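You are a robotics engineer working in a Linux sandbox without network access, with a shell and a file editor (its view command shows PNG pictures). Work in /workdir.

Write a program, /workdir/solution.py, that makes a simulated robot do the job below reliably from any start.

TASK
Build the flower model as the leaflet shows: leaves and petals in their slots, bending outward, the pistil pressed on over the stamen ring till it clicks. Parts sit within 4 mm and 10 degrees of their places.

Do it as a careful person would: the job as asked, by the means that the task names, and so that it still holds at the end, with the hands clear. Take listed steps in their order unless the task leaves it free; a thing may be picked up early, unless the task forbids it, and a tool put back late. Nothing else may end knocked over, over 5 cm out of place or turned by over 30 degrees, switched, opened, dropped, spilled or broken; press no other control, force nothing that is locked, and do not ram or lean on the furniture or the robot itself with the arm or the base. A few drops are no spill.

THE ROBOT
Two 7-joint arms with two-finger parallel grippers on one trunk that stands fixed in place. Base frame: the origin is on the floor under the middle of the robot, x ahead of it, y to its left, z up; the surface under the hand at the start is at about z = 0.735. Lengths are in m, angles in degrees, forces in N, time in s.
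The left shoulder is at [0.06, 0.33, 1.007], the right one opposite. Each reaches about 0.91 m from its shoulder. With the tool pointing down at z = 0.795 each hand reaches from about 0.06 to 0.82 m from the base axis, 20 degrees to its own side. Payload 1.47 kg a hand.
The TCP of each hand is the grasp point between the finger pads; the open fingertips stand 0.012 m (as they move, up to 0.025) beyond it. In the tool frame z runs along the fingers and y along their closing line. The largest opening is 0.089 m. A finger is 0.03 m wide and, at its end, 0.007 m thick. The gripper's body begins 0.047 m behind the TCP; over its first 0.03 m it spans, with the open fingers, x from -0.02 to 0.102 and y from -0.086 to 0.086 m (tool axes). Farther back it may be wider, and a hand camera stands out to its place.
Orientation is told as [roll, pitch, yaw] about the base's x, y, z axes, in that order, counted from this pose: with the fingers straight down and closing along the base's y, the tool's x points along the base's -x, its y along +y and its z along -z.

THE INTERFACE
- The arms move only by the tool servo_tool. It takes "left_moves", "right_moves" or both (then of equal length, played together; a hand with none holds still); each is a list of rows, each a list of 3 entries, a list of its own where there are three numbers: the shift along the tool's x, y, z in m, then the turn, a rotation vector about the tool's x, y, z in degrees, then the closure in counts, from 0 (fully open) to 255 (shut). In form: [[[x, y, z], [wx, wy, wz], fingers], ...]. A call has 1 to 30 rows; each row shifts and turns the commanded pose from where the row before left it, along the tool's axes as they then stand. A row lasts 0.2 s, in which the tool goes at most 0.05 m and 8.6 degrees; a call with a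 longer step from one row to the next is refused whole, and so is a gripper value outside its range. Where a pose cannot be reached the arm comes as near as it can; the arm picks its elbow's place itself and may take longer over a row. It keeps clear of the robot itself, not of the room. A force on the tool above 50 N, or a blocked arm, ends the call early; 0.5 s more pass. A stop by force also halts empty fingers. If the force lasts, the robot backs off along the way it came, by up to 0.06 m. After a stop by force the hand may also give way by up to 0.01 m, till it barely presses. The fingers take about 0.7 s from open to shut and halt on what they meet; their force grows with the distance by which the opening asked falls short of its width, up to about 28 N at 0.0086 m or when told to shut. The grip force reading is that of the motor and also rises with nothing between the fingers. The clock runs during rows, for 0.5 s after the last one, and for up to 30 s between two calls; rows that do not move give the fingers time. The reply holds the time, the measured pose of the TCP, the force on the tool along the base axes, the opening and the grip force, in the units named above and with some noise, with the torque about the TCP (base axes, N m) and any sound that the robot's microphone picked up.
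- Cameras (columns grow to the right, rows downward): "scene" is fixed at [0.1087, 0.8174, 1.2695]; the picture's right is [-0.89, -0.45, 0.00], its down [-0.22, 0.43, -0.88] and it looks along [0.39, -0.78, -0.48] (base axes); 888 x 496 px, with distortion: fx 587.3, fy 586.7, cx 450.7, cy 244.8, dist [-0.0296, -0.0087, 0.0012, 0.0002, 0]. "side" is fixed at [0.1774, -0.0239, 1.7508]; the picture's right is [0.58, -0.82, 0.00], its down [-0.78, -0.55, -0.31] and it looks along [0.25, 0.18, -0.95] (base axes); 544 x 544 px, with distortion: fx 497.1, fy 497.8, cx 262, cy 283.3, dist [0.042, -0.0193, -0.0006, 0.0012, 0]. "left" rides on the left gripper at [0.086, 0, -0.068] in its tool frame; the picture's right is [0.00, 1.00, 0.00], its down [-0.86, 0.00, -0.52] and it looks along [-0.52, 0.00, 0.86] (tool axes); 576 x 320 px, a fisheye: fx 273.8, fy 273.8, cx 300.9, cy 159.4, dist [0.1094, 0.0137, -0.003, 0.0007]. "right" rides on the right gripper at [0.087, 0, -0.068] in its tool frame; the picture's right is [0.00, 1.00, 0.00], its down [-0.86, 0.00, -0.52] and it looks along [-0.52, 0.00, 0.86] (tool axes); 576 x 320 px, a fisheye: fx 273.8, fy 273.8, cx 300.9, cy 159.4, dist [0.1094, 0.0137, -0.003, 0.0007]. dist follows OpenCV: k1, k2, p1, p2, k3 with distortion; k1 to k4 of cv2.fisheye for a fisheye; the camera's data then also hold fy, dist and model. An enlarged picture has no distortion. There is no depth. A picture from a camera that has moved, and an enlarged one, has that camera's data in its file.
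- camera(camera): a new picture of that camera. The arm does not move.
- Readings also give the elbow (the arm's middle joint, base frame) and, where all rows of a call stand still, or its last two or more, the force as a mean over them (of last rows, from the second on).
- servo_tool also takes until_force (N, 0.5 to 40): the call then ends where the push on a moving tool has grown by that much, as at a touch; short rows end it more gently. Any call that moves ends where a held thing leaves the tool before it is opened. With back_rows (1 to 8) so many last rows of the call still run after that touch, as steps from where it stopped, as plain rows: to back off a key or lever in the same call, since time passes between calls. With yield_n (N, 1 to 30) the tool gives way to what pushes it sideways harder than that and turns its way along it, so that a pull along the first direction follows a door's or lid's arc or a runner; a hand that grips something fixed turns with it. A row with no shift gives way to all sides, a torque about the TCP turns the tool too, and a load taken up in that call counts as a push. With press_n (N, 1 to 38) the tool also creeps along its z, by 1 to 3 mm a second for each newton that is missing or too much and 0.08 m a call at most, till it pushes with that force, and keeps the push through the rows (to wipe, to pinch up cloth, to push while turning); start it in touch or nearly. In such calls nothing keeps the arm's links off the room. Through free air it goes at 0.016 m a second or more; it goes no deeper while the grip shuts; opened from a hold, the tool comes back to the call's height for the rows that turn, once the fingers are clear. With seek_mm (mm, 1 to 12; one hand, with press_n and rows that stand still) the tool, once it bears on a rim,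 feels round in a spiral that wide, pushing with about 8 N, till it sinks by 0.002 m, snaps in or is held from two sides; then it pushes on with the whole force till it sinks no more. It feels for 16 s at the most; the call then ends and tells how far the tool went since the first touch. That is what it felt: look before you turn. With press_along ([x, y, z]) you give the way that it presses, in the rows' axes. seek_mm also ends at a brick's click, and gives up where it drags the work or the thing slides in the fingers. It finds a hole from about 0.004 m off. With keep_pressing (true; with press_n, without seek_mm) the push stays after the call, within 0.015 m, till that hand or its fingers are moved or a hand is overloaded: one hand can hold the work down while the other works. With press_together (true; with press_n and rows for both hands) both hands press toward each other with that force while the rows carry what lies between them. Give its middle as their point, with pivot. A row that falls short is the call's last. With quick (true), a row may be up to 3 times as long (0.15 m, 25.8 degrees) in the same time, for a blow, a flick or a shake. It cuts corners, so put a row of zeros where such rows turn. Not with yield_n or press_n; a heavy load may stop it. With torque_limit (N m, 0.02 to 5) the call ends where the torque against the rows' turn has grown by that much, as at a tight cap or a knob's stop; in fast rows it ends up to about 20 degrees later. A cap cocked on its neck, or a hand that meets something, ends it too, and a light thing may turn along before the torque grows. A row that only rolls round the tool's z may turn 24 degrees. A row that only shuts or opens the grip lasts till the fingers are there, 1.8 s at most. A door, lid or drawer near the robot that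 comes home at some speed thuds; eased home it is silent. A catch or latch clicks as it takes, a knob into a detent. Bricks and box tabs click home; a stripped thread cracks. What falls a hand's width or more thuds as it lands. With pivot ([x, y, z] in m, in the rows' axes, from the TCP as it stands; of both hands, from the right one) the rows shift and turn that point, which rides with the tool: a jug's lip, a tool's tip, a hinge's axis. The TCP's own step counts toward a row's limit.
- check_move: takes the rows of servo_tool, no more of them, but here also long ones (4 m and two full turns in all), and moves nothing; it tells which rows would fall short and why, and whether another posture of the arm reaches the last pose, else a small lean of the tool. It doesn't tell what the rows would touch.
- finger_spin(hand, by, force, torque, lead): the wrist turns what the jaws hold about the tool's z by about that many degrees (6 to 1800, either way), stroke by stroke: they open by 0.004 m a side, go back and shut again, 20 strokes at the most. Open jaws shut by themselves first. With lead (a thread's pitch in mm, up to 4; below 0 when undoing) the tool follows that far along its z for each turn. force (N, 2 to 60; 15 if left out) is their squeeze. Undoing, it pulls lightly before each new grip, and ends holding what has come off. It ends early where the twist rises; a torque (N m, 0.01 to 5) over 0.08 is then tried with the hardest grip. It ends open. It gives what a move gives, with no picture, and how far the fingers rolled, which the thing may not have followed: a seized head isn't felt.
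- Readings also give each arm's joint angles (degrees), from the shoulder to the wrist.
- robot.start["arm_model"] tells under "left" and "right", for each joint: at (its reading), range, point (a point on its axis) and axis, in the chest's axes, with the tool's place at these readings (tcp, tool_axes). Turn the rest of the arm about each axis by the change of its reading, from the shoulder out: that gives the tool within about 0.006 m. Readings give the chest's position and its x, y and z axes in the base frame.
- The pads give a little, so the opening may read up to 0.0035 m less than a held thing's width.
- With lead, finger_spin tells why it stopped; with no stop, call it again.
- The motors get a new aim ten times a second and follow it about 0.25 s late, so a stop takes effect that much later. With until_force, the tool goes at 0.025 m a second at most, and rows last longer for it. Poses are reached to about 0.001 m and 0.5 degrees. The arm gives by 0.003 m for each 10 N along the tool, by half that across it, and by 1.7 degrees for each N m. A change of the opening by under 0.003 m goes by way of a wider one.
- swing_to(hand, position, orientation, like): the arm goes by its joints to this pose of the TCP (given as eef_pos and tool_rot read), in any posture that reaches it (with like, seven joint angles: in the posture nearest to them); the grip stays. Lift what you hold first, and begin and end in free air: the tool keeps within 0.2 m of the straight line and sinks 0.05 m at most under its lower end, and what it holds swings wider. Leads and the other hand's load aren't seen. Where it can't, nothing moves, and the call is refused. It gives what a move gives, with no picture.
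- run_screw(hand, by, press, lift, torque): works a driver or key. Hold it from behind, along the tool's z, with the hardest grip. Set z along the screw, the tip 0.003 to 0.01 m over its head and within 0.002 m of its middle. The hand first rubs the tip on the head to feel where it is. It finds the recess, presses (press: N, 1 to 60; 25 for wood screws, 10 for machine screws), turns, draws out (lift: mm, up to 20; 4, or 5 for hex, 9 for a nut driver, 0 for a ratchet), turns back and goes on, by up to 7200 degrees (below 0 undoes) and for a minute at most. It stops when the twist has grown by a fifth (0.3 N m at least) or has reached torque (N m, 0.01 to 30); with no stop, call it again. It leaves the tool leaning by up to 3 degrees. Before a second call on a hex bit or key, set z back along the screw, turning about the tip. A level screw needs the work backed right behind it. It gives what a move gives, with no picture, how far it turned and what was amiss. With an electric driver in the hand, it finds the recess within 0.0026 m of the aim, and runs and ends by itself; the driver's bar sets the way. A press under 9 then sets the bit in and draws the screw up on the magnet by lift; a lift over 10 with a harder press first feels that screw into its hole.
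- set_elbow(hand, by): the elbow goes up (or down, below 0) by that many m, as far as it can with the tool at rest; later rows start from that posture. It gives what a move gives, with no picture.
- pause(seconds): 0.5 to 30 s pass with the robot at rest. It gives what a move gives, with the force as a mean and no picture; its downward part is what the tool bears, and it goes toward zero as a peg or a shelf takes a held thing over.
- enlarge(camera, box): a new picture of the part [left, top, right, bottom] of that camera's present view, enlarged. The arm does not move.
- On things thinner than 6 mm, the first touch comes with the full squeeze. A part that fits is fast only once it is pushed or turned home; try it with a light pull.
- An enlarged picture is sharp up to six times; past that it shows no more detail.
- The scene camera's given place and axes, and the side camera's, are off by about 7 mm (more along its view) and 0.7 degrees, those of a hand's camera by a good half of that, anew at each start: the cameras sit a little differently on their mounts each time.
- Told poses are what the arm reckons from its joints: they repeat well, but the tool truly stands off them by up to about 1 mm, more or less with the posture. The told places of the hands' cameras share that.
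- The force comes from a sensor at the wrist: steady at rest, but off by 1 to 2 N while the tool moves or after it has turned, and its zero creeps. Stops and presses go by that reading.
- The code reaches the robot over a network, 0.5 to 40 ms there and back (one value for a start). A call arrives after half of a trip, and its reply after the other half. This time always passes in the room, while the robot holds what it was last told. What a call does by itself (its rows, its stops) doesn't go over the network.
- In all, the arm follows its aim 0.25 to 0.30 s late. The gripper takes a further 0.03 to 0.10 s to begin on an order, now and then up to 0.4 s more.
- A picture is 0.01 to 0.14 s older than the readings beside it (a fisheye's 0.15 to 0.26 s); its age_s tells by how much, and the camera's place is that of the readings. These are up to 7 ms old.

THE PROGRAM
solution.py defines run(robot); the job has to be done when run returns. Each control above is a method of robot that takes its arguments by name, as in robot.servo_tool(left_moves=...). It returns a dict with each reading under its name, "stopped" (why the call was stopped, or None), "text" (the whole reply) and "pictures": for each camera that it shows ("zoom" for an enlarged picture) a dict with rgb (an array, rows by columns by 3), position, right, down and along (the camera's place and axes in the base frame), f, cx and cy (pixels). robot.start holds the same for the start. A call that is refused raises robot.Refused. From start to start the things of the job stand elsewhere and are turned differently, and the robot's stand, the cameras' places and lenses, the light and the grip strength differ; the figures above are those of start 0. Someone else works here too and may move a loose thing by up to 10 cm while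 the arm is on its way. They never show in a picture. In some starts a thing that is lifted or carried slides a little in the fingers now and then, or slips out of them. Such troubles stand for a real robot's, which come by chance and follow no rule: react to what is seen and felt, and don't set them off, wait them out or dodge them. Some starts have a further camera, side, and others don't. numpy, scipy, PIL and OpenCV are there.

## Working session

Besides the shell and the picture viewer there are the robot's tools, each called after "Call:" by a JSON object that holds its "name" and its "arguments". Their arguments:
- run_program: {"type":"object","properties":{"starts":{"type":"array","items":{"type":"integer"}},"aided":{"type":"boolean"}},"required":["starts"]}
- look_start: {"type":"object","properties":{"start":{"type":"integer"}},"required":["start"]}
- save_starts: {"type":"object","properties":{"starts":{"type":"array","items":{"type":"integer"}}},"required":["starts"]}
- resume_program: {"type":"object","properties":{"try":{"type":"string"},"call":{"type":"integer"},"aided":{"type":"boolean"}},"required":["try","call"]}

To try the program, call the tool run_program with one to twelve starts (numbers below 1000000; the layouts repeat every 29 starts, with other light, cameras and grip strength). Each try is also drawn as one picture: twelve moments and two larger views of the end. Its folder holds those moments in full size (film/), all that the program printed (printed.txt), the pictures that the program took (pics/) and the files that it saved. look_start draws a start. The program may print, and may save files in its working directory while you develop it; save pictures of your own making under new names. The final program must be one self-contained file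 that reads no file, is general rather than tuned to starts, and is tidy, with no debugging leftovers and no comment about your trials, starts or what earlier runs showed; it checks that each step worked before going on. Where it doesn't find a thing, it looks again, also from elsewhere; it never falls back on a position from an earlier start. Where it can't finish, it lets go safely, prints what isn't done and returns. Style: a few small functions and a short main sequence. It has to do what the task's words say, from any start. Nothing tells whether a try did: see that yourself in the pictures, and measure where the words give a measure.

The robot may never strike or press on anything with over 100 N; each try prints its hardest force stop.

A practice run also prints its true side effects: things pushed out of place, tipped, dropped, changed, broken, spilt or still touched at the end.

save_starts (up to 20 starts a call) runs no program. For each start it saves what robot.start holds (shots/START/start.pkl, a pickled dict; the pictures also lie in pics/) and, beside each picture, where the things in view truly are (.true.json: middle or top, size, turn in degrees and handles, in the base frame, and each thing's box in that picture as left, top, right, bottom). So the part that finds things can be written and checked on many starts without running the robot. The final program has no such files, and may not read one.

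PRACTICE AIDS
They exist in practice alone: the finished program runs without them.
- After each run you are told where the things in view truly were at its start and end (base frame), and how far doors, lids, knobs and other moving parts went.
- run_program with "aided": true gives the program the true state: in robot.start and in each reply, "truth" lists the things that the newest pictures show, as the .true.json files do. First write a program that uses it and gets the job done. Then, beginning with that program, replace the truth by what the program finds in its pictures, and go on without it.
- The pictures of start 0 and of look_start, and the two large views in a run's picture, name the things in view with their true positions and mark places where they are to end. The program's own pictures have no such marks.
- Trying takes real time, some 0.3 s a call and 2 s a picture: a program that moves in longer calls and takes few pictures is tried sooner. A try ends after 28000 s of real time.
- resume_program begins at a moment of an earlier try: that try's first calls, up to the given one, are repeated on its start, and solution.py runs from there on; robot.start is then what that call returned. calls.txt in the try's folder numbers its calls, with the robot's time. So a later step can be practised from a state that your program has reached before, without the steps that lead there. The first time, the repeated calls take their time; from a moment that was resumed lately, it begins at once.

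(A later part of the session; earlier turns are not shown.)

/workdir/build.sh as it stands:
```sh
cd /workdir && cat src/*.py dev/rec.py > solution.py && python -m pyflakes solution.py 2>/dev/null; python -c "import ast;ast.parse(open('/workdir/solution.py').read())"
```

```bash
cd /workdir && cat src/5_planning.py
```

```text
# ---------------------------------------------------------------- seats and grips

@dataclass(eq=False)
class Seat:
    """Where a part belongs on the stand, in which step of the leaflet, and how deep it goes in."""
    step: int
    kind: Kind
    pose: np.ndarray
    depth: float

    def goals(self, site):
        return [site @ self.pose @ spin for spin in self.kind.spins]

    def holds(self, part, stand, within=0.003):
        """Whether a part sits here: its foot all the way in, upright, and a blade bending outward."""
        off = inv(stand.pose @ self.pose) @ part.pose
        shift = carry(off, self.kind.body.middle) - self.kind.body.middle
        return (part.kind is self.kind and abs(shift[2]) < within and norm(shift) < within + 0.003
                and off[2, 2] > np.cos(np.radians(10)))


def slots(step, kind, radius, top, angles):
    return [Seat(step, kind, turn("z", angle) @ pose((radius * MM, 0, (top - 12) * MM)), 0.012)
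            for angle in angles]


SEATS = (slots(2, LEAF, 50, BASE_TOP, (0, 180))
         + [Seat(3, RING, pose((0, 0, DISC_TOP * MM)), 0.0155),
            Seat(4, PISTIL, pose((0, 0, (DISC_TOP + 6) * MM)), 0.0095)]
         + slots(5, PETAL, 33, DISC_TOP, (90, 162, 234)) + slots(6, PETAL, 33, DISC_TOP, (306, 18)))


class Pinch:
    """A line along which a part is pinched, with the tool poses in the part's frame that do so."""

    def __init__(self, contact, width, cost=0, flat=False):
        self.contact, self.width, self.flat = contact, width, flat
        ways = list(product(range(-175, 180, 10), (0, 180), (-0.007, 0, 0.007), (0.005, 0.01)))
        self.holds = np.array([contact @ turn("zxy", (flip, 180, lean))
                               @ pose((offset, 0, depth - finger_reach(width)))
                               for lean, flip, offset, depth in ways])
        foot_hidden = flat * (inv(self.holds)[:, 0, 3] < 0)
        self.costs = cost + foot_hidden + np.array([30 * abs(offset) + 100 * (0.01 - depth)
                                                    for _, _, offset, depth in ways])

    def fits(self, frame):
        return abs((frame @ self.contact)[2, 1]) < (0.88 if self.flat else 0.6)

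    def levelled(self, kind, frame):
        """A part's pose as level fingers take it: pinched flat, a blade stands up on its edge."""
        line = frame @ self.contact
        rise = np.arcsin(line[2, 1]) * unit(np.cross((0, 0, 1), line[:3, 1]))
        level = about(line[:3, 3], nudge(np.r_[0, 0, 0, rise])) @ frame
        if self.flat:
            return raised(level, max(Thing(kind, frame).foot, TABLE) + 0.002 - Thing(kind, level).foot)
        return raised(level, -0.3 * self.width * abs(line[2, 1]))

    def approached(self, kind, frame, skew):
        """The pose that the fingers aim at: the part's own, or with a skew a level one, turned by it."""
        if skew is None and not self.flat:
            return frame
        level = self.levelled(kind, frame)
        return about((level @ self.contact)[:3, 3], turn("z", skew or 0)) @ level


# A blade that lies on its back is taken by its tab and toppled over its tip.
TAB_PINCH = Pinch(pose((0, 0, 0.008)), 0.014)
TOPPLING = turn("y", 125)
PINCHES = {
    LEAF: [Pinch(pose((0.013, 0, 0.061)) @ turn("zy", (90, 31)), 0.007, flat=True),
           Pinch(pose((0.0075, 0, 0.058)), 0.037), TAB_PINCH],
    PETAL: [Pinch(pose((0.0125, 0, 0.061)), 0.051),
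            Pinch(pose((0.015, 0, 0.060)) @ turn("zy", (90, 36)), 0.007, 1, flat=True), TAB_PINCH],
    RING: [Pinch(pose((0, 0, 0.036)) @ turn("z", 22.5), 0.044)],
    PISTIL: [Pinch(pose((0, 0, 0.0605)), 0.019)],
    STAND: [Pinch(pose((0, 0, 0.1325)) @ turn("z", angle), 0.008) for angle in range(0, 180, 30)]}


@dataclass
class Grasp:
    """How to pick a thing up, and whether it can go to its seat without a new grip."""
    hand: Hand
    part: Thing
    pinch: Pinch
    hold: np.ndarray
    spin: np.ndarray
    skew: float = None
    direct: bool = False
    margin: float = 0.011

    def aim(self):
        """The tool pose, centred on what of the thing will lie between the pads, and the opening."""
        part, width = self.part, self.pinch.width
        tool = self.pinch.approached(part.kind, part.pose @ self.spin, self.skew) @ self.hold
        x, y, z = carry(inv(tool), part.points).T
        y = y[(abs(x) < 0.019) & (z < finger_reach(width) + 0.004)]
        if part.kind is not STAND and len(y):
            tool, width = tool @ pose((0, (y.max() + y.min()) / 2, 0)), max(np.ptp(y), width)
        lowest = carry(tool, hand_corners(self.pinch.width))[..., 2].min()
        return raised(tool, max(TABLE + MM - lowest, 0)), min(width + 2 * self.margin, 0.085)


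def standoff(tool):
    return tool @ pose((0, 0, -0.055))


class Obstacles:
    """Points that a hand has to keep clear of."""

    def __init__(self, points):
        self.points = np.float32(points)
        self.tree = KDTree(points)

    def distance(self, points):
        return self.tree.query(points, distance_upper_bound=0.08)[0]

    def gap(self, tool, *openings):
        """The least clearance of the gripper; its body has to keep farther off than its fingers."""
        x, y, z = np.float32(tool[:3, :3].T) @ (self.points - np.float32(tool[:3, 3])).T
        near = (z < 0.035) & (abs(y) < 0.1) & (abs(x - 0.025) < 0.1)
        local = np.array([x[near], abs(y[near]), z[near]])
        boxes = np.float32([hand_boxes(opening) for opening in openings])[..., None]
        gaps = np.maximum(boxes[:, :, 0] - local, local - boxes[:, :, 1]).max(2).min(2, initial=0.02)
        return min(gaps[:, :3].min(), gaps[:, 3:].min() - 0.005)

    def cost(self, hand, tool, *openings):
        """How tight and awkward it is to go down to a tool pose and to come back."""
        gap = min(self.gap(tool, *openings), 0.004)
        if gap < -MM:
            return np.inf
        gate, back, lifted = hand.gate(tool), standoff(tool), raised(tool, 0.04)
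        cost, _, forearm = hand.posture(tool)
        if cost == np.inf or hand.stretch(gate) > 0.64 or self.distance(forearm).min() < 0.07:
            return np.inf
        for low in (back, lifted):
            way = between(tool, low, 0.4), low, between(low, gate, 0.2), between(low, gate, 0.45)
            gap = min(gap, *(self.gap(frame, *openings) for frame in way))
        return cost + ((0.004 - gap) / 0.003) ** 2 if gap > -MM else np.inf


def ease(hand, tools, width):
    """The quick cost of tool poses; infinite where the gripper would touch the table."""
    cost = np.full(tools.shape[:-2], np.inf)
    down = tools[..., 2, 2] < -0.35
    tools = tools[down]
    lowest = (tools[:, 2, :3] @ hand_corners(width + 0.006).reshape(-1, 3).T).min(1) + tools[:, 2, 3]
    cost[down] = np.where(lowest > TABLE, hand.strain(tools), np.inf)
    return cost


def cheapest(options, check, complaint=""):
    """The best of (quick cost, ...) options, where `check` gives the rest of the cost and a result."""
    best, result = np.inf, None
    for quick, *option in sorted(options, key=lambda option: option[0])[:4000]:
        if quick >= best - 0.2:
            break
        rest, outcome = check(*option)
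        if quick + rest < best:
            best, result = quick + rest, outcome
    if result is None:
        raise Setback(complaint)
    note("   cost", best)
    return result


# ---------------------------------------------------------------- planning

REGRASP = 2
RIGHTING = 5


def seating_costs(hand, pinch, goals, obstacles):
    """For each hold of a pinch, the cost of bringing the part to the best of its goal poses."""
    tools = np.array(goals)[:, None] @ pinch.holds
    quick = ease(hand, tools, pinch.width)
    costs = np.full(len(pinch.holds), np.inf)
    opening = pinch.width + (0.012 if pinch.flat else 0.002)
    for hold in np.flatnonzero((quick.min(0) < np.inf) & (pinch is not TAB_PINCH)):
        for goal in np.argsort(quick[:, hold])[:3]:
            if quick[goal, hold] < costs[hold] - 0.3:
                rest = obstacles.cost(hand, tools[goal, hold], opening)
                costs[hold] = min(costs[hold], quick[goal, hold] + rest)
    return costs


def lying_poses(kind, pinch, places):
    """The poses in which a pinched part can be laid down at the given places."""
    frames = [pinch.approached(kind, rest, None) for rest in kind.rests if pinch.fits(rest)]
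    frames += [TOPPLING] * (pinch is TAB_PINCH)
    frames = [pose(-Thing(kind, frame).middle) @ frame for frame in frames]
    frames = [raised(frame, MM - Thing(kind, frame).foot) for frame in frames]
    return np.array([pose(place) @ turn("z", yaw) @ frame
                     for place, yaw, frame in product(places, range(0, 360, 30), frames)])


class Planner:
    """Chooses a grasp on one of some like parts, and where to lay it if it needs a new grip."""

    def __init__(self, bench, parts, goals, lane):
        self.bench, self.parts = bench, parts
        kind, obstacles, places = parts[0].kind, bench.obstacles(parts), bench.free_places(lane, parts)
        self.seating, self.lying, self.onward, self.detour = {}, {}, {}, {}
        for pinch in PINCHES[kind]:
            lying = lying_poses(kind, pinch, places)
            righted = (lying[:, 2, 0] < 0) & (pinch is TAB_PINCH)
            onward = np.where(righted, RIGHTING, 20)
            reach = {hand: ease(hand, lying[:, None] @ pinch.holds, pinch.width) for hand in bench.hands}
            for hand in bench.hands:
                seating = self.seating[hand, pinch] = seating_costs(hand, pinch, goals, obstacles)
                righting = REGRASP + RIGHTING + reach[hand][righted].min(0, initial=np.inf)
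                onward = np.minimum(onward, (reach[hand] + pinch.costs + np.minimum(seating, righting)).min(1))
            for hand in bench.hands:
                self.detour[hand, pinch] = REGRASP + (reach[hand] + onward[:, None]).min(0)
            self.lying[pinch], self.onward[pinch] = lying, onward

    def options(self, part, may_seat):
        kind = part.kind
        for pinch, spin, skew in product(PINCHES[kind], kind.spins, (None, 0, 20, -20, 40, -40)):
            if not pinch.fits(part.pose @ spin):
                continue
            tools = pinch.approached(kind, part.pose @ spin, skew) @ pinch.holds
            extra = len(self.bench.tried) + (0 if skew is None else 0.3 + (skew / 25) ** 2)
            for hand in self.bench.hands:
                direct = self.seating[hand, pinch] + (0 if may_seat and skew is None else np.inf)
                detour = self.detour[hand, pinch] + extra
                costs = pinch.costs + ease(hand, tools, pinch.width) + np.minimum(direct, detour)
                for i in np.flatnonzero(costs < np.inf):
                    yield costs[i], Grasp(hand, part, pinch, pinch.holds[i], spin, skew, direct[i] < detour[i])

    def grasp(self, may_seat):
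        """The best grasp, or None."""
        def check(grasp):
            choices = []
            for margin, penalty in ((0.007, 0), (0.0035, 0.6)):
                choice = replace(grasp, margin=margin)
                tool, opening = choice.aim()
                cost = obstacles[grasp.part].cost(grasp.hand, tool, grasp.pinch.width, opening)
                choices.append((cost + penalty + self.bench.doubt(tool), choice))
            return min(choices, key=lambda choice: choice[0])

        obstacles = {part: self.bench.obstacles([part]) for part in self.parts}
        with suppress(Setback):
            return cheapest([option for part in self.parts for option in self.options(part, may_seat)], check)

    def place(self, grasp):
        """The tool pose that lays a held part down where it is best taken up again."""
        def check(tool):
            return obstacles.cost(grasp.hand, tool, 0.065) + self.bench.doubt(tool), tool

        obstacles = self.bench.obstacles([grasp.part])
        tools = self.lying[grasp.pinch] @ grasp.hold
        costs = ease(grasp.hand, tools, grasp.pinch.width) + self.onward[grasp.pinch]
        higher = raised(tools, 0.015)
        options = [*zip(costs, tools), *zip(ease(grasp.hand, higher, grasp.pinch.width) + 30, higher)]
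        return cheapest(options, check, f"no way to lay the {grasp.part.kind.name} down")


def plan_drag(bench, part):
    """A hand, the tool pose with its shut fingertips on a part, and the shift that draws it into the open."""
    def crowding(shift):
        gaps = [walls.distance(part.points + share * shift).min() for share in (0.2, 0.45, 0.7, 1)]
        return np.maximum(1 - np.array(gaps) / 0.03, 0).sum() + 20 * norm((top + shift)[:2] - (0.5, 0)) ** 2

    def check(hand, tool, shift):
        cost = obstacles.cost(hand, tool, 0) + obstacles.cost(hand, pose(shift) @ tool, 0)
        return cost + bench.doubt(tool), (hand, tool, shift)

    obstacles = bench.obstacles([part])
    walls = Obstacles(obstacles.points[obstacles.points[:, 2] > part.foot + 0.004])
    off_centre = norm((part.points - part.points.mean(0))[:, :2], axis=1)
    top = part.points[np.argmax(part.points[:, 2] - off_centre)]
    leans = [turn("zyz", angles) for angles in product(range(0, 360, 90), (175, 155, 135, 120), range(0, 360, 30))]
    tools = np.array([pose(top) @ lean @ pose((*np.sign(lean[2, :2].round(3)) * (0.015, 0.007), -finger_reach(0)))
                      for lean in leans])
    shifts = [turn("z", heading)[:3, 0] * 0.05 for heading in range(0, 360, 30)]
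    options = [(cost + 2 * crowded, hand, tool, shift)
               for hand in bench.hands for shift, crowded in zip(shifts, map(crowding, shifts))
               for tool, cost in zip(tools, ease(hand, raised(tools, 0.003), 0))]
    return cheapest(options, check, f"no way to get at the {part.kind.name}")


def arm_points(hand, tool):
    """Points along a gripper, its camera and its forearm."""
    gripper = carry(tool, np.r_[np.linspace((0, 0, 0), (0, 0, -WRIST[2]), 6), CAMERA[None, :3, 3]])
    forearm = hand.posture(tool)[2]
    return gripper if forearm is None else np.r_[gripper, forearm]


def plan_watch(bench, grasp, tool):
    """A pose in which the free hand's camera sees a held part over its seat, and not edge on."""
    def check(frame, eye):
        room = cdist(arm_points(watcher, frame), arm).min()
        if room < 0.15:
            return np.inf, None
        rays = [mark + np.arange(0.006, 0.3, 0.004)[:, None] * unit(eye - mark) for mark in marks]
        hidden = [obstacles.distance(ray).min() < 0.005 or Obstacles(ray).gap(hover, hand.opening) < 0.002
                  or cdist(ray, arm[7:15]).min() < 0.06 for ray in rays]
        return watcher.posture(frame)[0] + np.dot(hidden, (2, 1, 0.5, 0.5)) + 20 * max(0.2 - room, 0), frame

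    hand, watcher, obstacles = grasp.hand, bench.other(grasp.hand), bench.obstacles([grasp.part])
    hover, gate = raised(tool, 0.024), hand.gate(tool)
    held = hover @ inv(grasp.hold)
    marks = carry(held, np.outer((0, 0.25, 0.5, 0.75), grasp.part.kind.heart))
    arm = np.concatenate([arm_points(hand, between(tool, gate, share)) for share in (0, 0.5, 1)])
    own_view = unit(marks[0] - (hover @ CAMERA)[:3, 3])
    options = []
    for heading, distance, height in product(range(0, 360, 15), (0.27, 0.38, 0.5), (0.29, 0.4)):
        eye = np.r_[marks[0, :2] + distance * turn("z", heading)[:2, 0], TABLE + height]
        frame = watcher.viewpoint(eye, (marks[0] + gate[:3, 3]) / 2, (0, 0, -1))
        view = unit(marks[0] - eye)
        cost = watcher.strain(frame) + 2 * (view @ own_view) ** 2 + 3 * (view @ held[:3, 1]) ** 4 + distance
        options.append((cost, frame, eye))
    return cheapest(options, check, "no place to watch from")


def handy(stand):
    """Whether the arms reach all seats: the stand is near, and its leaf slots point fore and aft."""
    x, y, _ = stand.pose[:3, 3]
    return 0.39 < x < 0.58 and abs(y) < 0.14 and abs(stand.pose[1, 0]) < 0.25


def plan_site(bench):
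    """A handy pose for the stand, the lane that leads there, and the parts that lie in it."""
    def lane(site):
        return np.linspace(bench.stand.pose[:3, 3], site[:3, 3], 12)

    def room(site):
        return np.array([cdist(lane(site)[4:, :2], rim).min(1) for rim in rims]).reshape(-1, 8)

    def in_lane(site):
        return (room(site) < np.linspace(0.072, 0.09, 8)).any(1)

    def cost(site):
        crowding = np.clip((0.15 - room(site)[:, -1]) / 0.06, 0, 1) ** 2
        return (in_lane(site).sum() + 0.5 * crowding.sum() + bench.doubt(site)
                + (norm(site[:2, 3] - (0.48, 0)) / 0.09) ** 2)

    rims = [part.points[::5, :2] for part in bench.loose()]
    heading = turn("z", 0 if bench.stand.pose[0, 0] > 0 else 180)
    sites = [pose(spot) @ heading for spot in bench.roomy if 0.4 < spot[0] < 0.56 and abs(spot[1]) < 0.12]
    if not sites:
        raise Setback("no room for the stand")
    site = min(sites, key=cost)
    return site, lane(site), [part for part, blocks in zip(bench.loose(), in_lane(site)) if blocks]


def plan_carry(bench, site):
    """A grasp on the stand's peg with which an arm can take it to the site without a change of posture."""
    def check(grasp):
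        way = [between(stand.pose, site, share) @ grasp.hold for share in np.linspace(0, 1, 5)]
        costs, joints, _ = zip(*map(grasp.hand.posture, way))
        if max(costs) == np.inf or abs(np.diff(joints, axis=0)).max() > 45:
            return np.inf, None
        return max(costs) + obstacles.cost(grasp.hand, *grasp.aim()) + bench.doubt(way[0]), grasp

    stand, obstacles = bench.stand, bench.obstacles([])
    options = []
    for hand, pinch in product(bench.hands, PINCHES[STAND]):
        costs = 4 * pinch.costs + ease(hand, np.array([stand.pose, site])[:, None] @ pinch.holds, 0).sum(0)
        options += [(cost, Grasp(hand, stand, pinch, hold, np.eye(4))) for hold, cost in zip(pinch.holds, costs)]
    return cheapest(options, check, "no way to grip the stand")
```

```bash
cd /workdir && cat src/6_bench.py src/7_actions.py dev/rec.py
```

```text
# ---------------------------------------------------------------- keeping track

VANTAGES = ((0.45, 0.22), (0.56, 0.2), (0.36, 0.4))
STEADY = slack((0.002, 0.002, 0.0002), (0.01, 0.01, 0.7))
SHAKE = slack(0.0003, 0.02)


class Bench:
    """The two hands, and what is known of the things on the table."""

    def __init__(self, robot):
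        readings = dict(robot.start)
        self.hands = [Hand(robot, name, readings) for name in ("left", "right")]
        self.stand = self.clutter = self.roomy = None
        self.parts, self.tried = [], []
        self.calibrated = self.clicked = False

    @property
    def things(self):
        return [self.stand] + self.parts

    def seated(self):
        """The parts that are in place, by their seats. The pistil counts once it has clicked."""
        return {seat: part for seat, part in product(SEATS, self.parts)
                if seat.holds(part, self.stand) and (self.clicked or part.kind is not PISTIL)}

    def loose(self):
        return [part for part in self.parts if part not in self.seated().values()]

    def empty_seats(self):
        return [seat for seat in SEATS if seat not in self.seated()]

    def obstacles(self, but):
        return Obstacles(np.concatenate([self.clutter] + [t.points for t in self.things if t not in but]))

    def free_places(self, lane, parts):
        """A few handy spots of bare table for one of the parts, off the lane that is kept for the stand."""
        taken = np.concatenate([thing.points[::5, :2] for thing in self.things if [thing] != parts])
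        free = self.roomy[(cdist(self.roomy[:, :2], taken).min(1) > 0.075) & (self.roomy[:, 0] > 0.33)
                          & (cdist(self.roomy, lane).min(1) > 0.18)]
        if not len(free):
            raise Setback("no free place on the table")
        wishes = [(x, y * side) for x, y in ((0.44, 0.28), (0.36, 0.15), (0.58, 0.15)) for side in (1, -1)]
        return free[np.unique(cdist(wishes, free[:, :2]).argmin(1))]

    def doubt(self, frame):
        """A cost for trying again what has just been tried."""
        return sum(1.5 for other in self.tried if alike(frame, other, 0.025, 25))

    def other(self, hand):
        return self.hands[hand is self.hands[0]]

    def shift_stand(self, frame):
        for thing in (*self.seated().values(), self.stand):
            thing.pose = frame @ inv(self.stand.pose) @ thing.pose

    def look(self, target, radius):
        """A view of a ball from each hand."""
        views = [hand.enlarge(hand.zoom_box(np.array(target), radius)) for hand in self.hands]
        for view, hand in product(views, self.hands):
            view.hide(hand)
        return views

    def overview(self, x, y):
        """Views of the whole work area from high above it."""
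        for hand in sorted(self.hands, key=lambda hand: hand.side * hand.pose[1, 3]):
            eye, target = (x, y * hand.side, 1.35), (x + 0.01, 0.77 * y * hand.side, TABLE)
            hand.swing(hand.viewpoint(eye, target, (1, 0, 0)))
            if hand.closure:
                hand.grip(WIDEST)
        hand.servo(hand.still(1))
        return [view for side in (1, -1) for view in self.look((x + 0.14, (y + 0.04) * side, TABLE), 0.34)]

    def park(self, hand):
        """Takes a hand out of the way, to where it sees the stand from the side."""
        aside = hand.viewpoint((0.4, 0.5 * hand.side, 1.13), self.stand.middle, (0, 0, -1))
        if not alike(hand.pose, aside, 0.02, 10):
            hand.swing(aside)
            hand.servo(hand.still(1))

    def sight_fingers(self):
        """Finds how each camera sits on its hand from the open fingertips."""
        sightings = []
        for hand in self.hands:
            seen = sight(Thing(FINGERS, hand.pose), [hand.enlarge([160, 170, 440, 320])])
            fit(seen, {hand.mount: slack(0.005, 0.3)}, 60)
            sightings += seen
        return sightings

    def settle_stand(self, views, fingers):
        """Fits the stand and what sits on it, and with `fingers` the cameras' mounts; gives the match."""
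        before, riders = self.stand.pose, self.parts
        free = {self.stand: ON_TABLE} | {view.shake: SHAKE for view in views}
        free |= {hand.mount: slack(0.004, 0.5) for hand in self.hands if fingers}
        seen = sight(self.stand, views, riders)
        fit(seen + fingers, free, 30)
        for part in riders:
            part.pose = self.stand.pose @ inv(before) @ part.pose
        self.parts = [part for part in riders if self.follow({part: LOOSE}, views, 12) > 0.5]
        note("stand", self.stand.pose[:3, 3], np.degrees(np.arctan2(*self.stand.pose[1::-1, 0])), match(seen))
        return match(seen)

    def follow(self, free, views, reach=25):
        """Fits things anew; gives the poorest match that one of them has in its best view."""
        sightings = [sight(thing, views, self.things) for thing in free]
        fit(sum(sightings, []), free | {view.shake: SHAKE for view in views}, reach)
        note("follow", [(t.kind.name, np.round(t.middle * 1e3, 1).tolist(), [f"{s.matched:.0f}/{s.expected:.0f}" for s in seen]) for t, seen in zip(free, sightings)], sightings)
        return min(max(match([one]) for one in seen) for seen in sightings)

    def survey(self, vantage):
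        """Looks the table over from above, and the stand from above and from both sides."""
        tiles = self.overview(*VANTAGES[vantage % len(VANTAGES)])
        fingers = [] if self.calibrated else self.sight_fingers()
        self.parts = list(self.seated().values())
        self.locate_stand(tiles)
        centre = self.stand.pose[:3, 3] + (0, 0, 0.09)
        views = self.look(centre, 0.12)
        for hand in self.hands:
            self.park(hand)
        if self.settle_stand(views + self.look(centre, 0.12), fingers) < 0.45:
            raise Setback("the stand is not where it seemed to be")
        self.calibrated = True
        for kind in (PETAL, PISTIL, LEAF, RING):
            for _ in range(count(SEATS, kind) - count(self.parts, kind)):
                self.parts += filter(None, [find(kind, tiles, self.things)])
        self.clutter, self.roomy = clutter(tiles)
        note("survey", [(p.kind.name, np.round(p.middle * 1e3).astype(int).tolist()) for p in self.loose()], "seated", [SEATS.index(s) for s in self.seated()], self)

    def locate_stand(self, tiles):
        """Finds the stand at first, and again if it has been moved."""
        found = find(STAND, tiles, [])
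        if self.stand is None and found is None:
            raise Setback("the stand is not in sight")
        if self.stand is None:
            self.stand = found
        elif found and self.follow({self.stand: STEADY}, tiles, 8) < 0.6:
            self.shift_stand(found.pose)

    def measure(self, free, target, radius, reach=20):
        """Takes a close look at things (thing: slack) with both cameras."""
        if self.follow(free, self.look(target, radius), reach) < 0.5:
            raise Setback(f"the {' or '.join(thing.kind.name for thing in free)} is not where it should be")


def count(items, kind):
    return sum(item.kind is kind for item in items)


# ---------------------------------------------------------------- handling

FEELING_ABOUT = ((0, 0), (0, 0), (1.2, 0), (-1.2, 0), (0, 1.5), (0, -1.5))
IN_HAND = slack(0.002, 2)
MOST_SETBACKS = 10
MOST_ROUNDS = 70


def take(bench, grasp):
    """Goes down to a thing, looks whether it still lies there, and shuts the fingers on it."""
    hand, thing = grasp.hand, grasp.part
    note("take", hand.name, thing.kind.name, thing.middle, grasp)
    planned, opening = grasp.aim()
    bench.tried.append(planned)
    hand.swing(hand.gate(planned), planned)
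    hand.grip(opening)
    hand.move(standoff(planned), until_force=8)
    bench.measure({thing: ON_TABLE if thing.kind is STAND else LOOSE}, thing.middle, 0.08)
    tool, _ = grasp.aim()
    note("   shift", (tool - planned)[:3, 3] * 1e3, apart(planned, tool)[1])
    if not alike(planned, tool, 0.008, 15):
        raise Setback(f"the {thing.kind.name} has moved")
    hand.slide(between(tool, standoff(tool), 0.7), 0.005, until_force=5)
    hand.slide(tool, 0.004, until_force=5)
    if not alike(hand.pose, tool, 0.004, 5):
        raise Setback(f"the fingers met something beside the {thing.kind.name}")
    hand.grip(0)
    note("   width", hand.opening, hand.readings[hand.name + "_contact_force"])
    if not hand.holding:
        raise Setback(f"the fingers missed the {thing.kind.name}")


def lift(hand):
    if hand.pose[2, 3] < CRUISE - 0.04:
        hand.move(raised(hand.pose, 0.04), 0.008)
        hand.move(hand.gate(hand.pose))


def leave(hand, opening):
    tool = hand.pose
    hand.grip(opening)
    hand.move(standoff(tool), 0.008)
    hand.move(hand.gate(tool))


def lay_down(bench, hand, tool):
    note("lay down", tool[:3, 3])
    bench.tried.append(tool)
    lift(hand)
    bench.park(bench.other(hand))
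    hand.swing(hand.gate(tool), tool)
    for height, step in ((0.02, 0.03), (0, 0.002)):
        if hand.slide(raised(tool, height), step, until_force=4)["stopped"]:
            break
    leave(hand, 0.065)


def drag(bench, part):
    """Draws a part that cannot be gripped into the open, with the shut fingertips on it."""
    hand, tool, shift = plan_drag(bench, part)
    note("drag", hand.name, part.kind.name, part.middle, shift, tool[:3, 2])
    bench.tried.append(tool)
    hand.swing(hand.gate(tool), tool)
    hand.grip(0)
    hand.move(raised(tool, 0.02), until_force=6)
    if hand.slide(raised(tool, -0.015), 0.002, until_force=3)["stopped"]:
        hand.slide(raised(hand.pose, -0.8 * MM), MM)
        hand.slide(pose(shift) @ hand.pose, 0.005, until_force=6)
    lift(hand)


def seating_pose(bench, hand, part, seat):
    """The tool pose that puts a held part, as last seen, in a seat."""
    goal = bench.stand.pose @ seat.pose
    if part.kind.symmetry > 1:
        spin = inv(goal) @ part.pose
        goal = goal @ turn("z", np.degrees(np.arctan2(spin[1, 0], spin[0, 0])))
    return goal @ inv(part.pose) @ hand.pose


def bring_over(bench, grasp, seats):
    """Swings a held part over the seat that suits its grip best, and sees how it sits in the fingers."""
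    hand, part, obstacles = grasp.hand, grasp.part, bench.obstacles([grasp.part])
    opening = grasp.pinch.width + 0.002
    options = [(ease(hand, goal[None] @ grasp.hold, opening)[0], seat, goal @ grasp.hold)
               for seat in seats for goal in seat.goals(bench.stand.pose)]
    seat, tool = cheapest(options, lambda seat, tool: (obstacles.cost(hand, tool, opening), (seat, tool)),
                          f"the way to the {part.kind.name}'s seat is blocked")
    lift(hand)
    hand.swing(hand.gate(tool), tool)
    bench.other(hand).swing(plan_watch(bench, grasp, tool))
    hand.servo(hand.still(1))
    part.pose = hand.pose @ inv(grasp.hold)
    bench.measure({part: LOOSE}, part.middle, 0.08, 50)
    tool = seating_pose(bench, hand, part, seat)
    note("   seat", SEATS.index(seat), "in hand", inv(grasp.pinch.contact) @ grasp.hold @ inv(hand.pose) @ part.pose @ grasp.pinch.contact, "gap", obstacles.gap(tool, opening) * 1e3)
    if obstacles.gap(tool, opening) < -0.0025 or hand.posture(tool)[0] == np.inf:
        raise Setback(f"the {part.kind.name} sits badly in the fingers")
    return seat


def steer(hand, part, tool, step, force):
    """Moves a held part near the stand, stopping at a touch."""
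    hold = inv(hand.pose) @ part.pose
    hand.slide(tool, step, until_force=force)
    part.pose = hand.pose @ hold
    if not hand.holding:
        raise Setback(f"the {part.kind.name} slipped out")


def push_home(bench, hand, part, tool):
    """Pushes a held part down, harder once it has gone in a little; the pistil till it clicks."""
    hand.heard_click = False
    steer(hand, part, raised(tool, -MM), MM, 6)
    if part.kind is PISTIL:
        if not hand.heard_click:
            steer(hand, part, raised(tool, -0.006), MM, 15)
        bench.clicked = hand.heard_click
    elif 0.002 < (hand.pose - tool)[2, 3] < 0.0105:
        steer(hand, part, raised(tool, -MM), MM, 9)


def insert(bench, hand, part, seat):
    """Lowers a held part into its seat till it is felt and seen to sit there."""
    def inspect():
        bench.measure({part: IN_HAND, bench.stand: STEADY}, (2 * part.middle + bench.stand.middle) / 3, 0.1)

    for offset in FEELING_ABOUT:
        steer(hand, part, raised(seating_pose(bench, hand, part, seat), seat.depth + 0.012), 0.03, 6)
        inspect()
        aside = (bench.stand.pose @ seat.pose)[:3, :2] @ offset * MM
        tool = pose(aside) @ seating_pose(bench, hand, part, seat)
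        note("   hover", inv(bench.stand.pose @ seat.pose) @ part.pose)
        steer(hand, part, raised(tool, seat.depth + 0.003), 0.003, 5)
        push_home(bench, hand, part, tool)
        note("   left to go", (bench.stand.pose @ seat.pose)[:3, :3].T @ (hand.pose - tool)[:3, 3] * 1e3, hand.readings[hand.name + "_contact_force"])
        inspect()
        note("   sits", inv(bench.stand.pose @ seat.pose) @ part.pose)
        home = bench.clicked if part.kind is PISTIL else alike(hand.pose, tool, 0.0035, 5)
        if home and seat.holds(part, bench.stand, 0.0055):
            return
        steer(hand, part, raised(hand.pose, 0.012), 0.003, 8)
    raise Setback(f"the {part.kind.name} does not go in")


def release(bench, hand, part):
    """Opens the fingers as far as the neighbours let them, and draws back."""
    obstacles = bench.obstacles([part])
    openings = np.minimum(hand.opening + np.array([0.028, 0.02, 0.014, 0.008, 0.004]), WIDEST)
    leave(hand, next((o for o in openings if obstacles.gap(hand.pose, o) > 0.0015), openings[-1]))


def handle(bench, planner, seats):
    """Takes a part to one of the seats; if its grip does not allow that, lays it down handier."""
    grasp = planner.grasp(may_seat=bool(seats))
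    if grasp is None:
        return drag(bench, planner.parts[len(bench.tried) % len(planner.parts)])
    take(bench, grasp)
    try:
        if grasp.direct:
            seat = bring_over(bench, grasp, seats)
            insert(bench, grasp.hand, grasp.part, seat)
            grasp.part.pose = seating_pose(bench, grasp.hand, grasp.part, seat) @ inv(grasp.hand.pose) @ grasp.part.pose
            release(bench, grasp.hand, grasp.part)
            bench.tried.clear()
    finally:
        if grasp.hand.holding:
            lay_down(bench, grasp.hand, planner.place(grasp))


def add_part(bench):
    """Works on a part of the leaflet's next step."""
    seats = [seat for seat in bench.empty_seats() if seat.step == bench.empty_seats()[0].step]
    parts = [part for part in bench.loose() if part.kind is seats[0].kind]
    if not parts:
        raise Setback(f"no {seats[0].kind.name} is in sight")
    goals = [goal for seat in seats for goal in seat.goals(bench.stand.pose)]
    handle(bench, Planner(bench, parts, goals, [bench.stand.pose[:3, 3]]), seats)


def carry_stand(bench, site, lane):
    """Carries the stand by its peg, just above whatever lies along the lane."""
    grasp = plan_carry(bench, site)
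    points = bench.obstacles([bench.stand, *bench.seated().values()]).points
    height = points[cdist(points[:, :2], lane[:, :2]).min(1) < 0.07, 2].max(initial=TABLE) - TABLE + 0.01
    take(bench, grasp)
    hand, hold = grasp.hand, inv(bench.stand.pose) @ grasp.hand.pose
    hand.move(raised(hand.pose, min(height, 0.04)), 0.003)
    hand.move(raised(site @ hold, min(height, 0.04)), 0.012, until_force=6)
    hand.slide(site @ hold, 0.002, until_force=8)
    bench.shift_stand(site)
    leave(hand, 0.03)


def fetch_stand(bench):
    """Lays aside a part that is in the stand's way, or else brings the stand to a handy site."""
    site, lane, blocking = plan_site(bench)
    note("site", site[:3, 3], [p.kind.name for p in blocking])
    bench.tried.append(site)
    if blocking:
        goals = [goal for seat in SEATS if seat.kind is blocking[0].kind for goal in seat.goals(site)]
        handle(bench, Planner(bench, blocking[:1], goals[:3], lane), [])
    else:
        carry_stand(bench, site, lane)
    bench.tried.clear()


def withdraw(hand):
    """After a setback: sets down what the hand still holds, and takes the hand up into free air."""
    with suppress(Setback):
        if hand.holding:
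            hand.slide(raised(hand.pose, TABLE + 0.03 - hand.pose[2, 3]), 0.02, until_force=3)
            hand.grip(hand.opening + 0.015)
        if hand.pose[2, 3] < CRUISE - 0.06:
            hand.slide(standoff(hand.pose), 0.008, until_force=10)
        if hand.pose[2, 3] < CRUISE - 0.03:
            hand.slide(hand.gate(hand.pose), 0.03)


def run(robot):
    bench = Bench(robot)
    setbacks = 0
    for _ in range(MOST_ROUNDS):
        try:
            bench.survey(vantage=max(setbacks - 1, 0))
            if not bench.empty_seats():
                print("The flower is built.")
                return
            if handy(bench.stand) or count(bench.seated(), RING):
                add_part(bench)
            else:
                fetch_stand(bench)
            setbacks = 0
        except Setback as setback:
            print(f"Setback: {setback}")
            note("SETBACK", setback)
            for hand in bench.hands:
                withdraw(hand)
            setbacks += 1
            if setbacks == MOST_SETBACKS:
                break
    print("Not done:", ", ".join(f"{seat.kind.name} of step {seat.step}" for seat in bench.empty_seats()))


# ======== dev recorder
import pickle as _pk, time as _tm, traceback as _tb
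_LOG = []; _TXT = []; _STATES = []; _PICS = []
MOST_ROUNDS = 34; MOST_SETBACKS = 6
def _fmt(x):
    if isinstance(x, np.ndarray) and x.shape == (4, 4): return str(np.round(x[:3, 3] * 1e3, 1).tolist()) + str(np.round(Rotation.from_matrix(x[:3, :3]).as_rotvec(True), 1).tolist())
    if isinstance(x, (np.ndarray, float, np.floating)): return str(np.round(np.float64(x), 3 if np.abs(x).max() < 1.1 else 1).tolist())
    if isinstance(x, Grasp):
        k = int(np.abs(x.pinch.holds - x.hold).sum((1, 2)).argmin())
        w = list(product(range(-175, 180, 10), (0, 180), (-7, 0, 7), (5, 10)))[k]
        t, o = x.aim()
        return f"w={x.pinch.width} way={w} tilt={np.degrees(np.arccos(-t[2, 2])):.0f} open={o:.3f} skew={x.skew} direct={x.direct}"
    if isinstance(x, Bench):
        _STATES.append(dict(call=len(_LOG), things=[(t.kind.name, t.pose) for t in x.things], clutter=np.float32(x.clutter), roomy=x.roomy, mounts=[h.mount.pose for h in x.hands], clicked=x.clicked, tried=list(x.tried)))
        return f"state{len(_STATES) - 1}"
    if isinstance(x, list) and x and isinstance(x[0], list) and x[0] and isinstance(x[0][0], Sighting):
        ims = {}
        for s in sum(x, []):
            im = ims.setdefault(id(s.view), np.uint8(np.clip(s.view.light * 170 * (1.1, 1, .85), 0, 255))[..., ::-1].copy())
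            for q in s.view.project(s.outline()[0])[0]: cv2.circle(im, tuple(np.int32(q * 16).tolist()), 14, (255, 255, 0), -1, cv2.LINE_AA, 4)
        h = max(i.shape[0] for i in ims.values()); name = f"f{len(_PICS)}"
        _PICS.append(cv2.imencode('.jpg', np.hstack([np.pad(i, ((0, h - i.shape[0]), (0, 0), (0, 0))) for i in ims.values()]), [1, 80])[1])
        return name
    return str(x)
def note(*a):
    _TXT.append(f"[{len(_LOG)} {_LOG[-1][3] if _LOG else 0}] " + " ".join(map(_fmt, a)))
class _Rec:
    def __init__(s, r): s.r = r; s.start = r.start; s.Refused = r.Refused; s.t = 0
    def __getattr__(s, n):
        def f(**k):
            try: o = getattr(s.r, n)(**k)
            except s.r.Refused as e:
                _LOG.append((n, k, str(e), s.t)); note('REFUSED', n, e); raise
            s.t = o.get('clock', s.t)
            c = dict(o); c['pictures'] = {a: {x: y for x, y in p.items() if x != 'rgb'} for a, p in o['pictures'].items()}
            _LOG.append((n, k, c, s.t))
            for l in o['text'].split('\n'):
                if n not in ('enlarge', 'camera') and not l.startswith(('left_', 'right_', 'clock', 'chest', 'left joints', 'right joints', 'stops so far')): note('   >>', l[:150])
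            return o
        return f
_run = run
def run(robot):
    t = _tm.process_time()
    try: _run(_Rec(robot))
    except Exception: note(_tb.format_exc()); raise
    finally:
        note('cpu', _tm.process_time() - t)
        _pk.dump((dict(robot.start), _LOG), open('log.pkl', 'wb')); open('notes.txt', 'w').write('\n'.join(_TXT) + '\n')
        _pk.dump((_STATES, _PICS), open('states.pkl', 'wb'))
```

```bash
cd /workdir && sh build.sh && wc -l solution.py
```

```text
1520 solution.py
```

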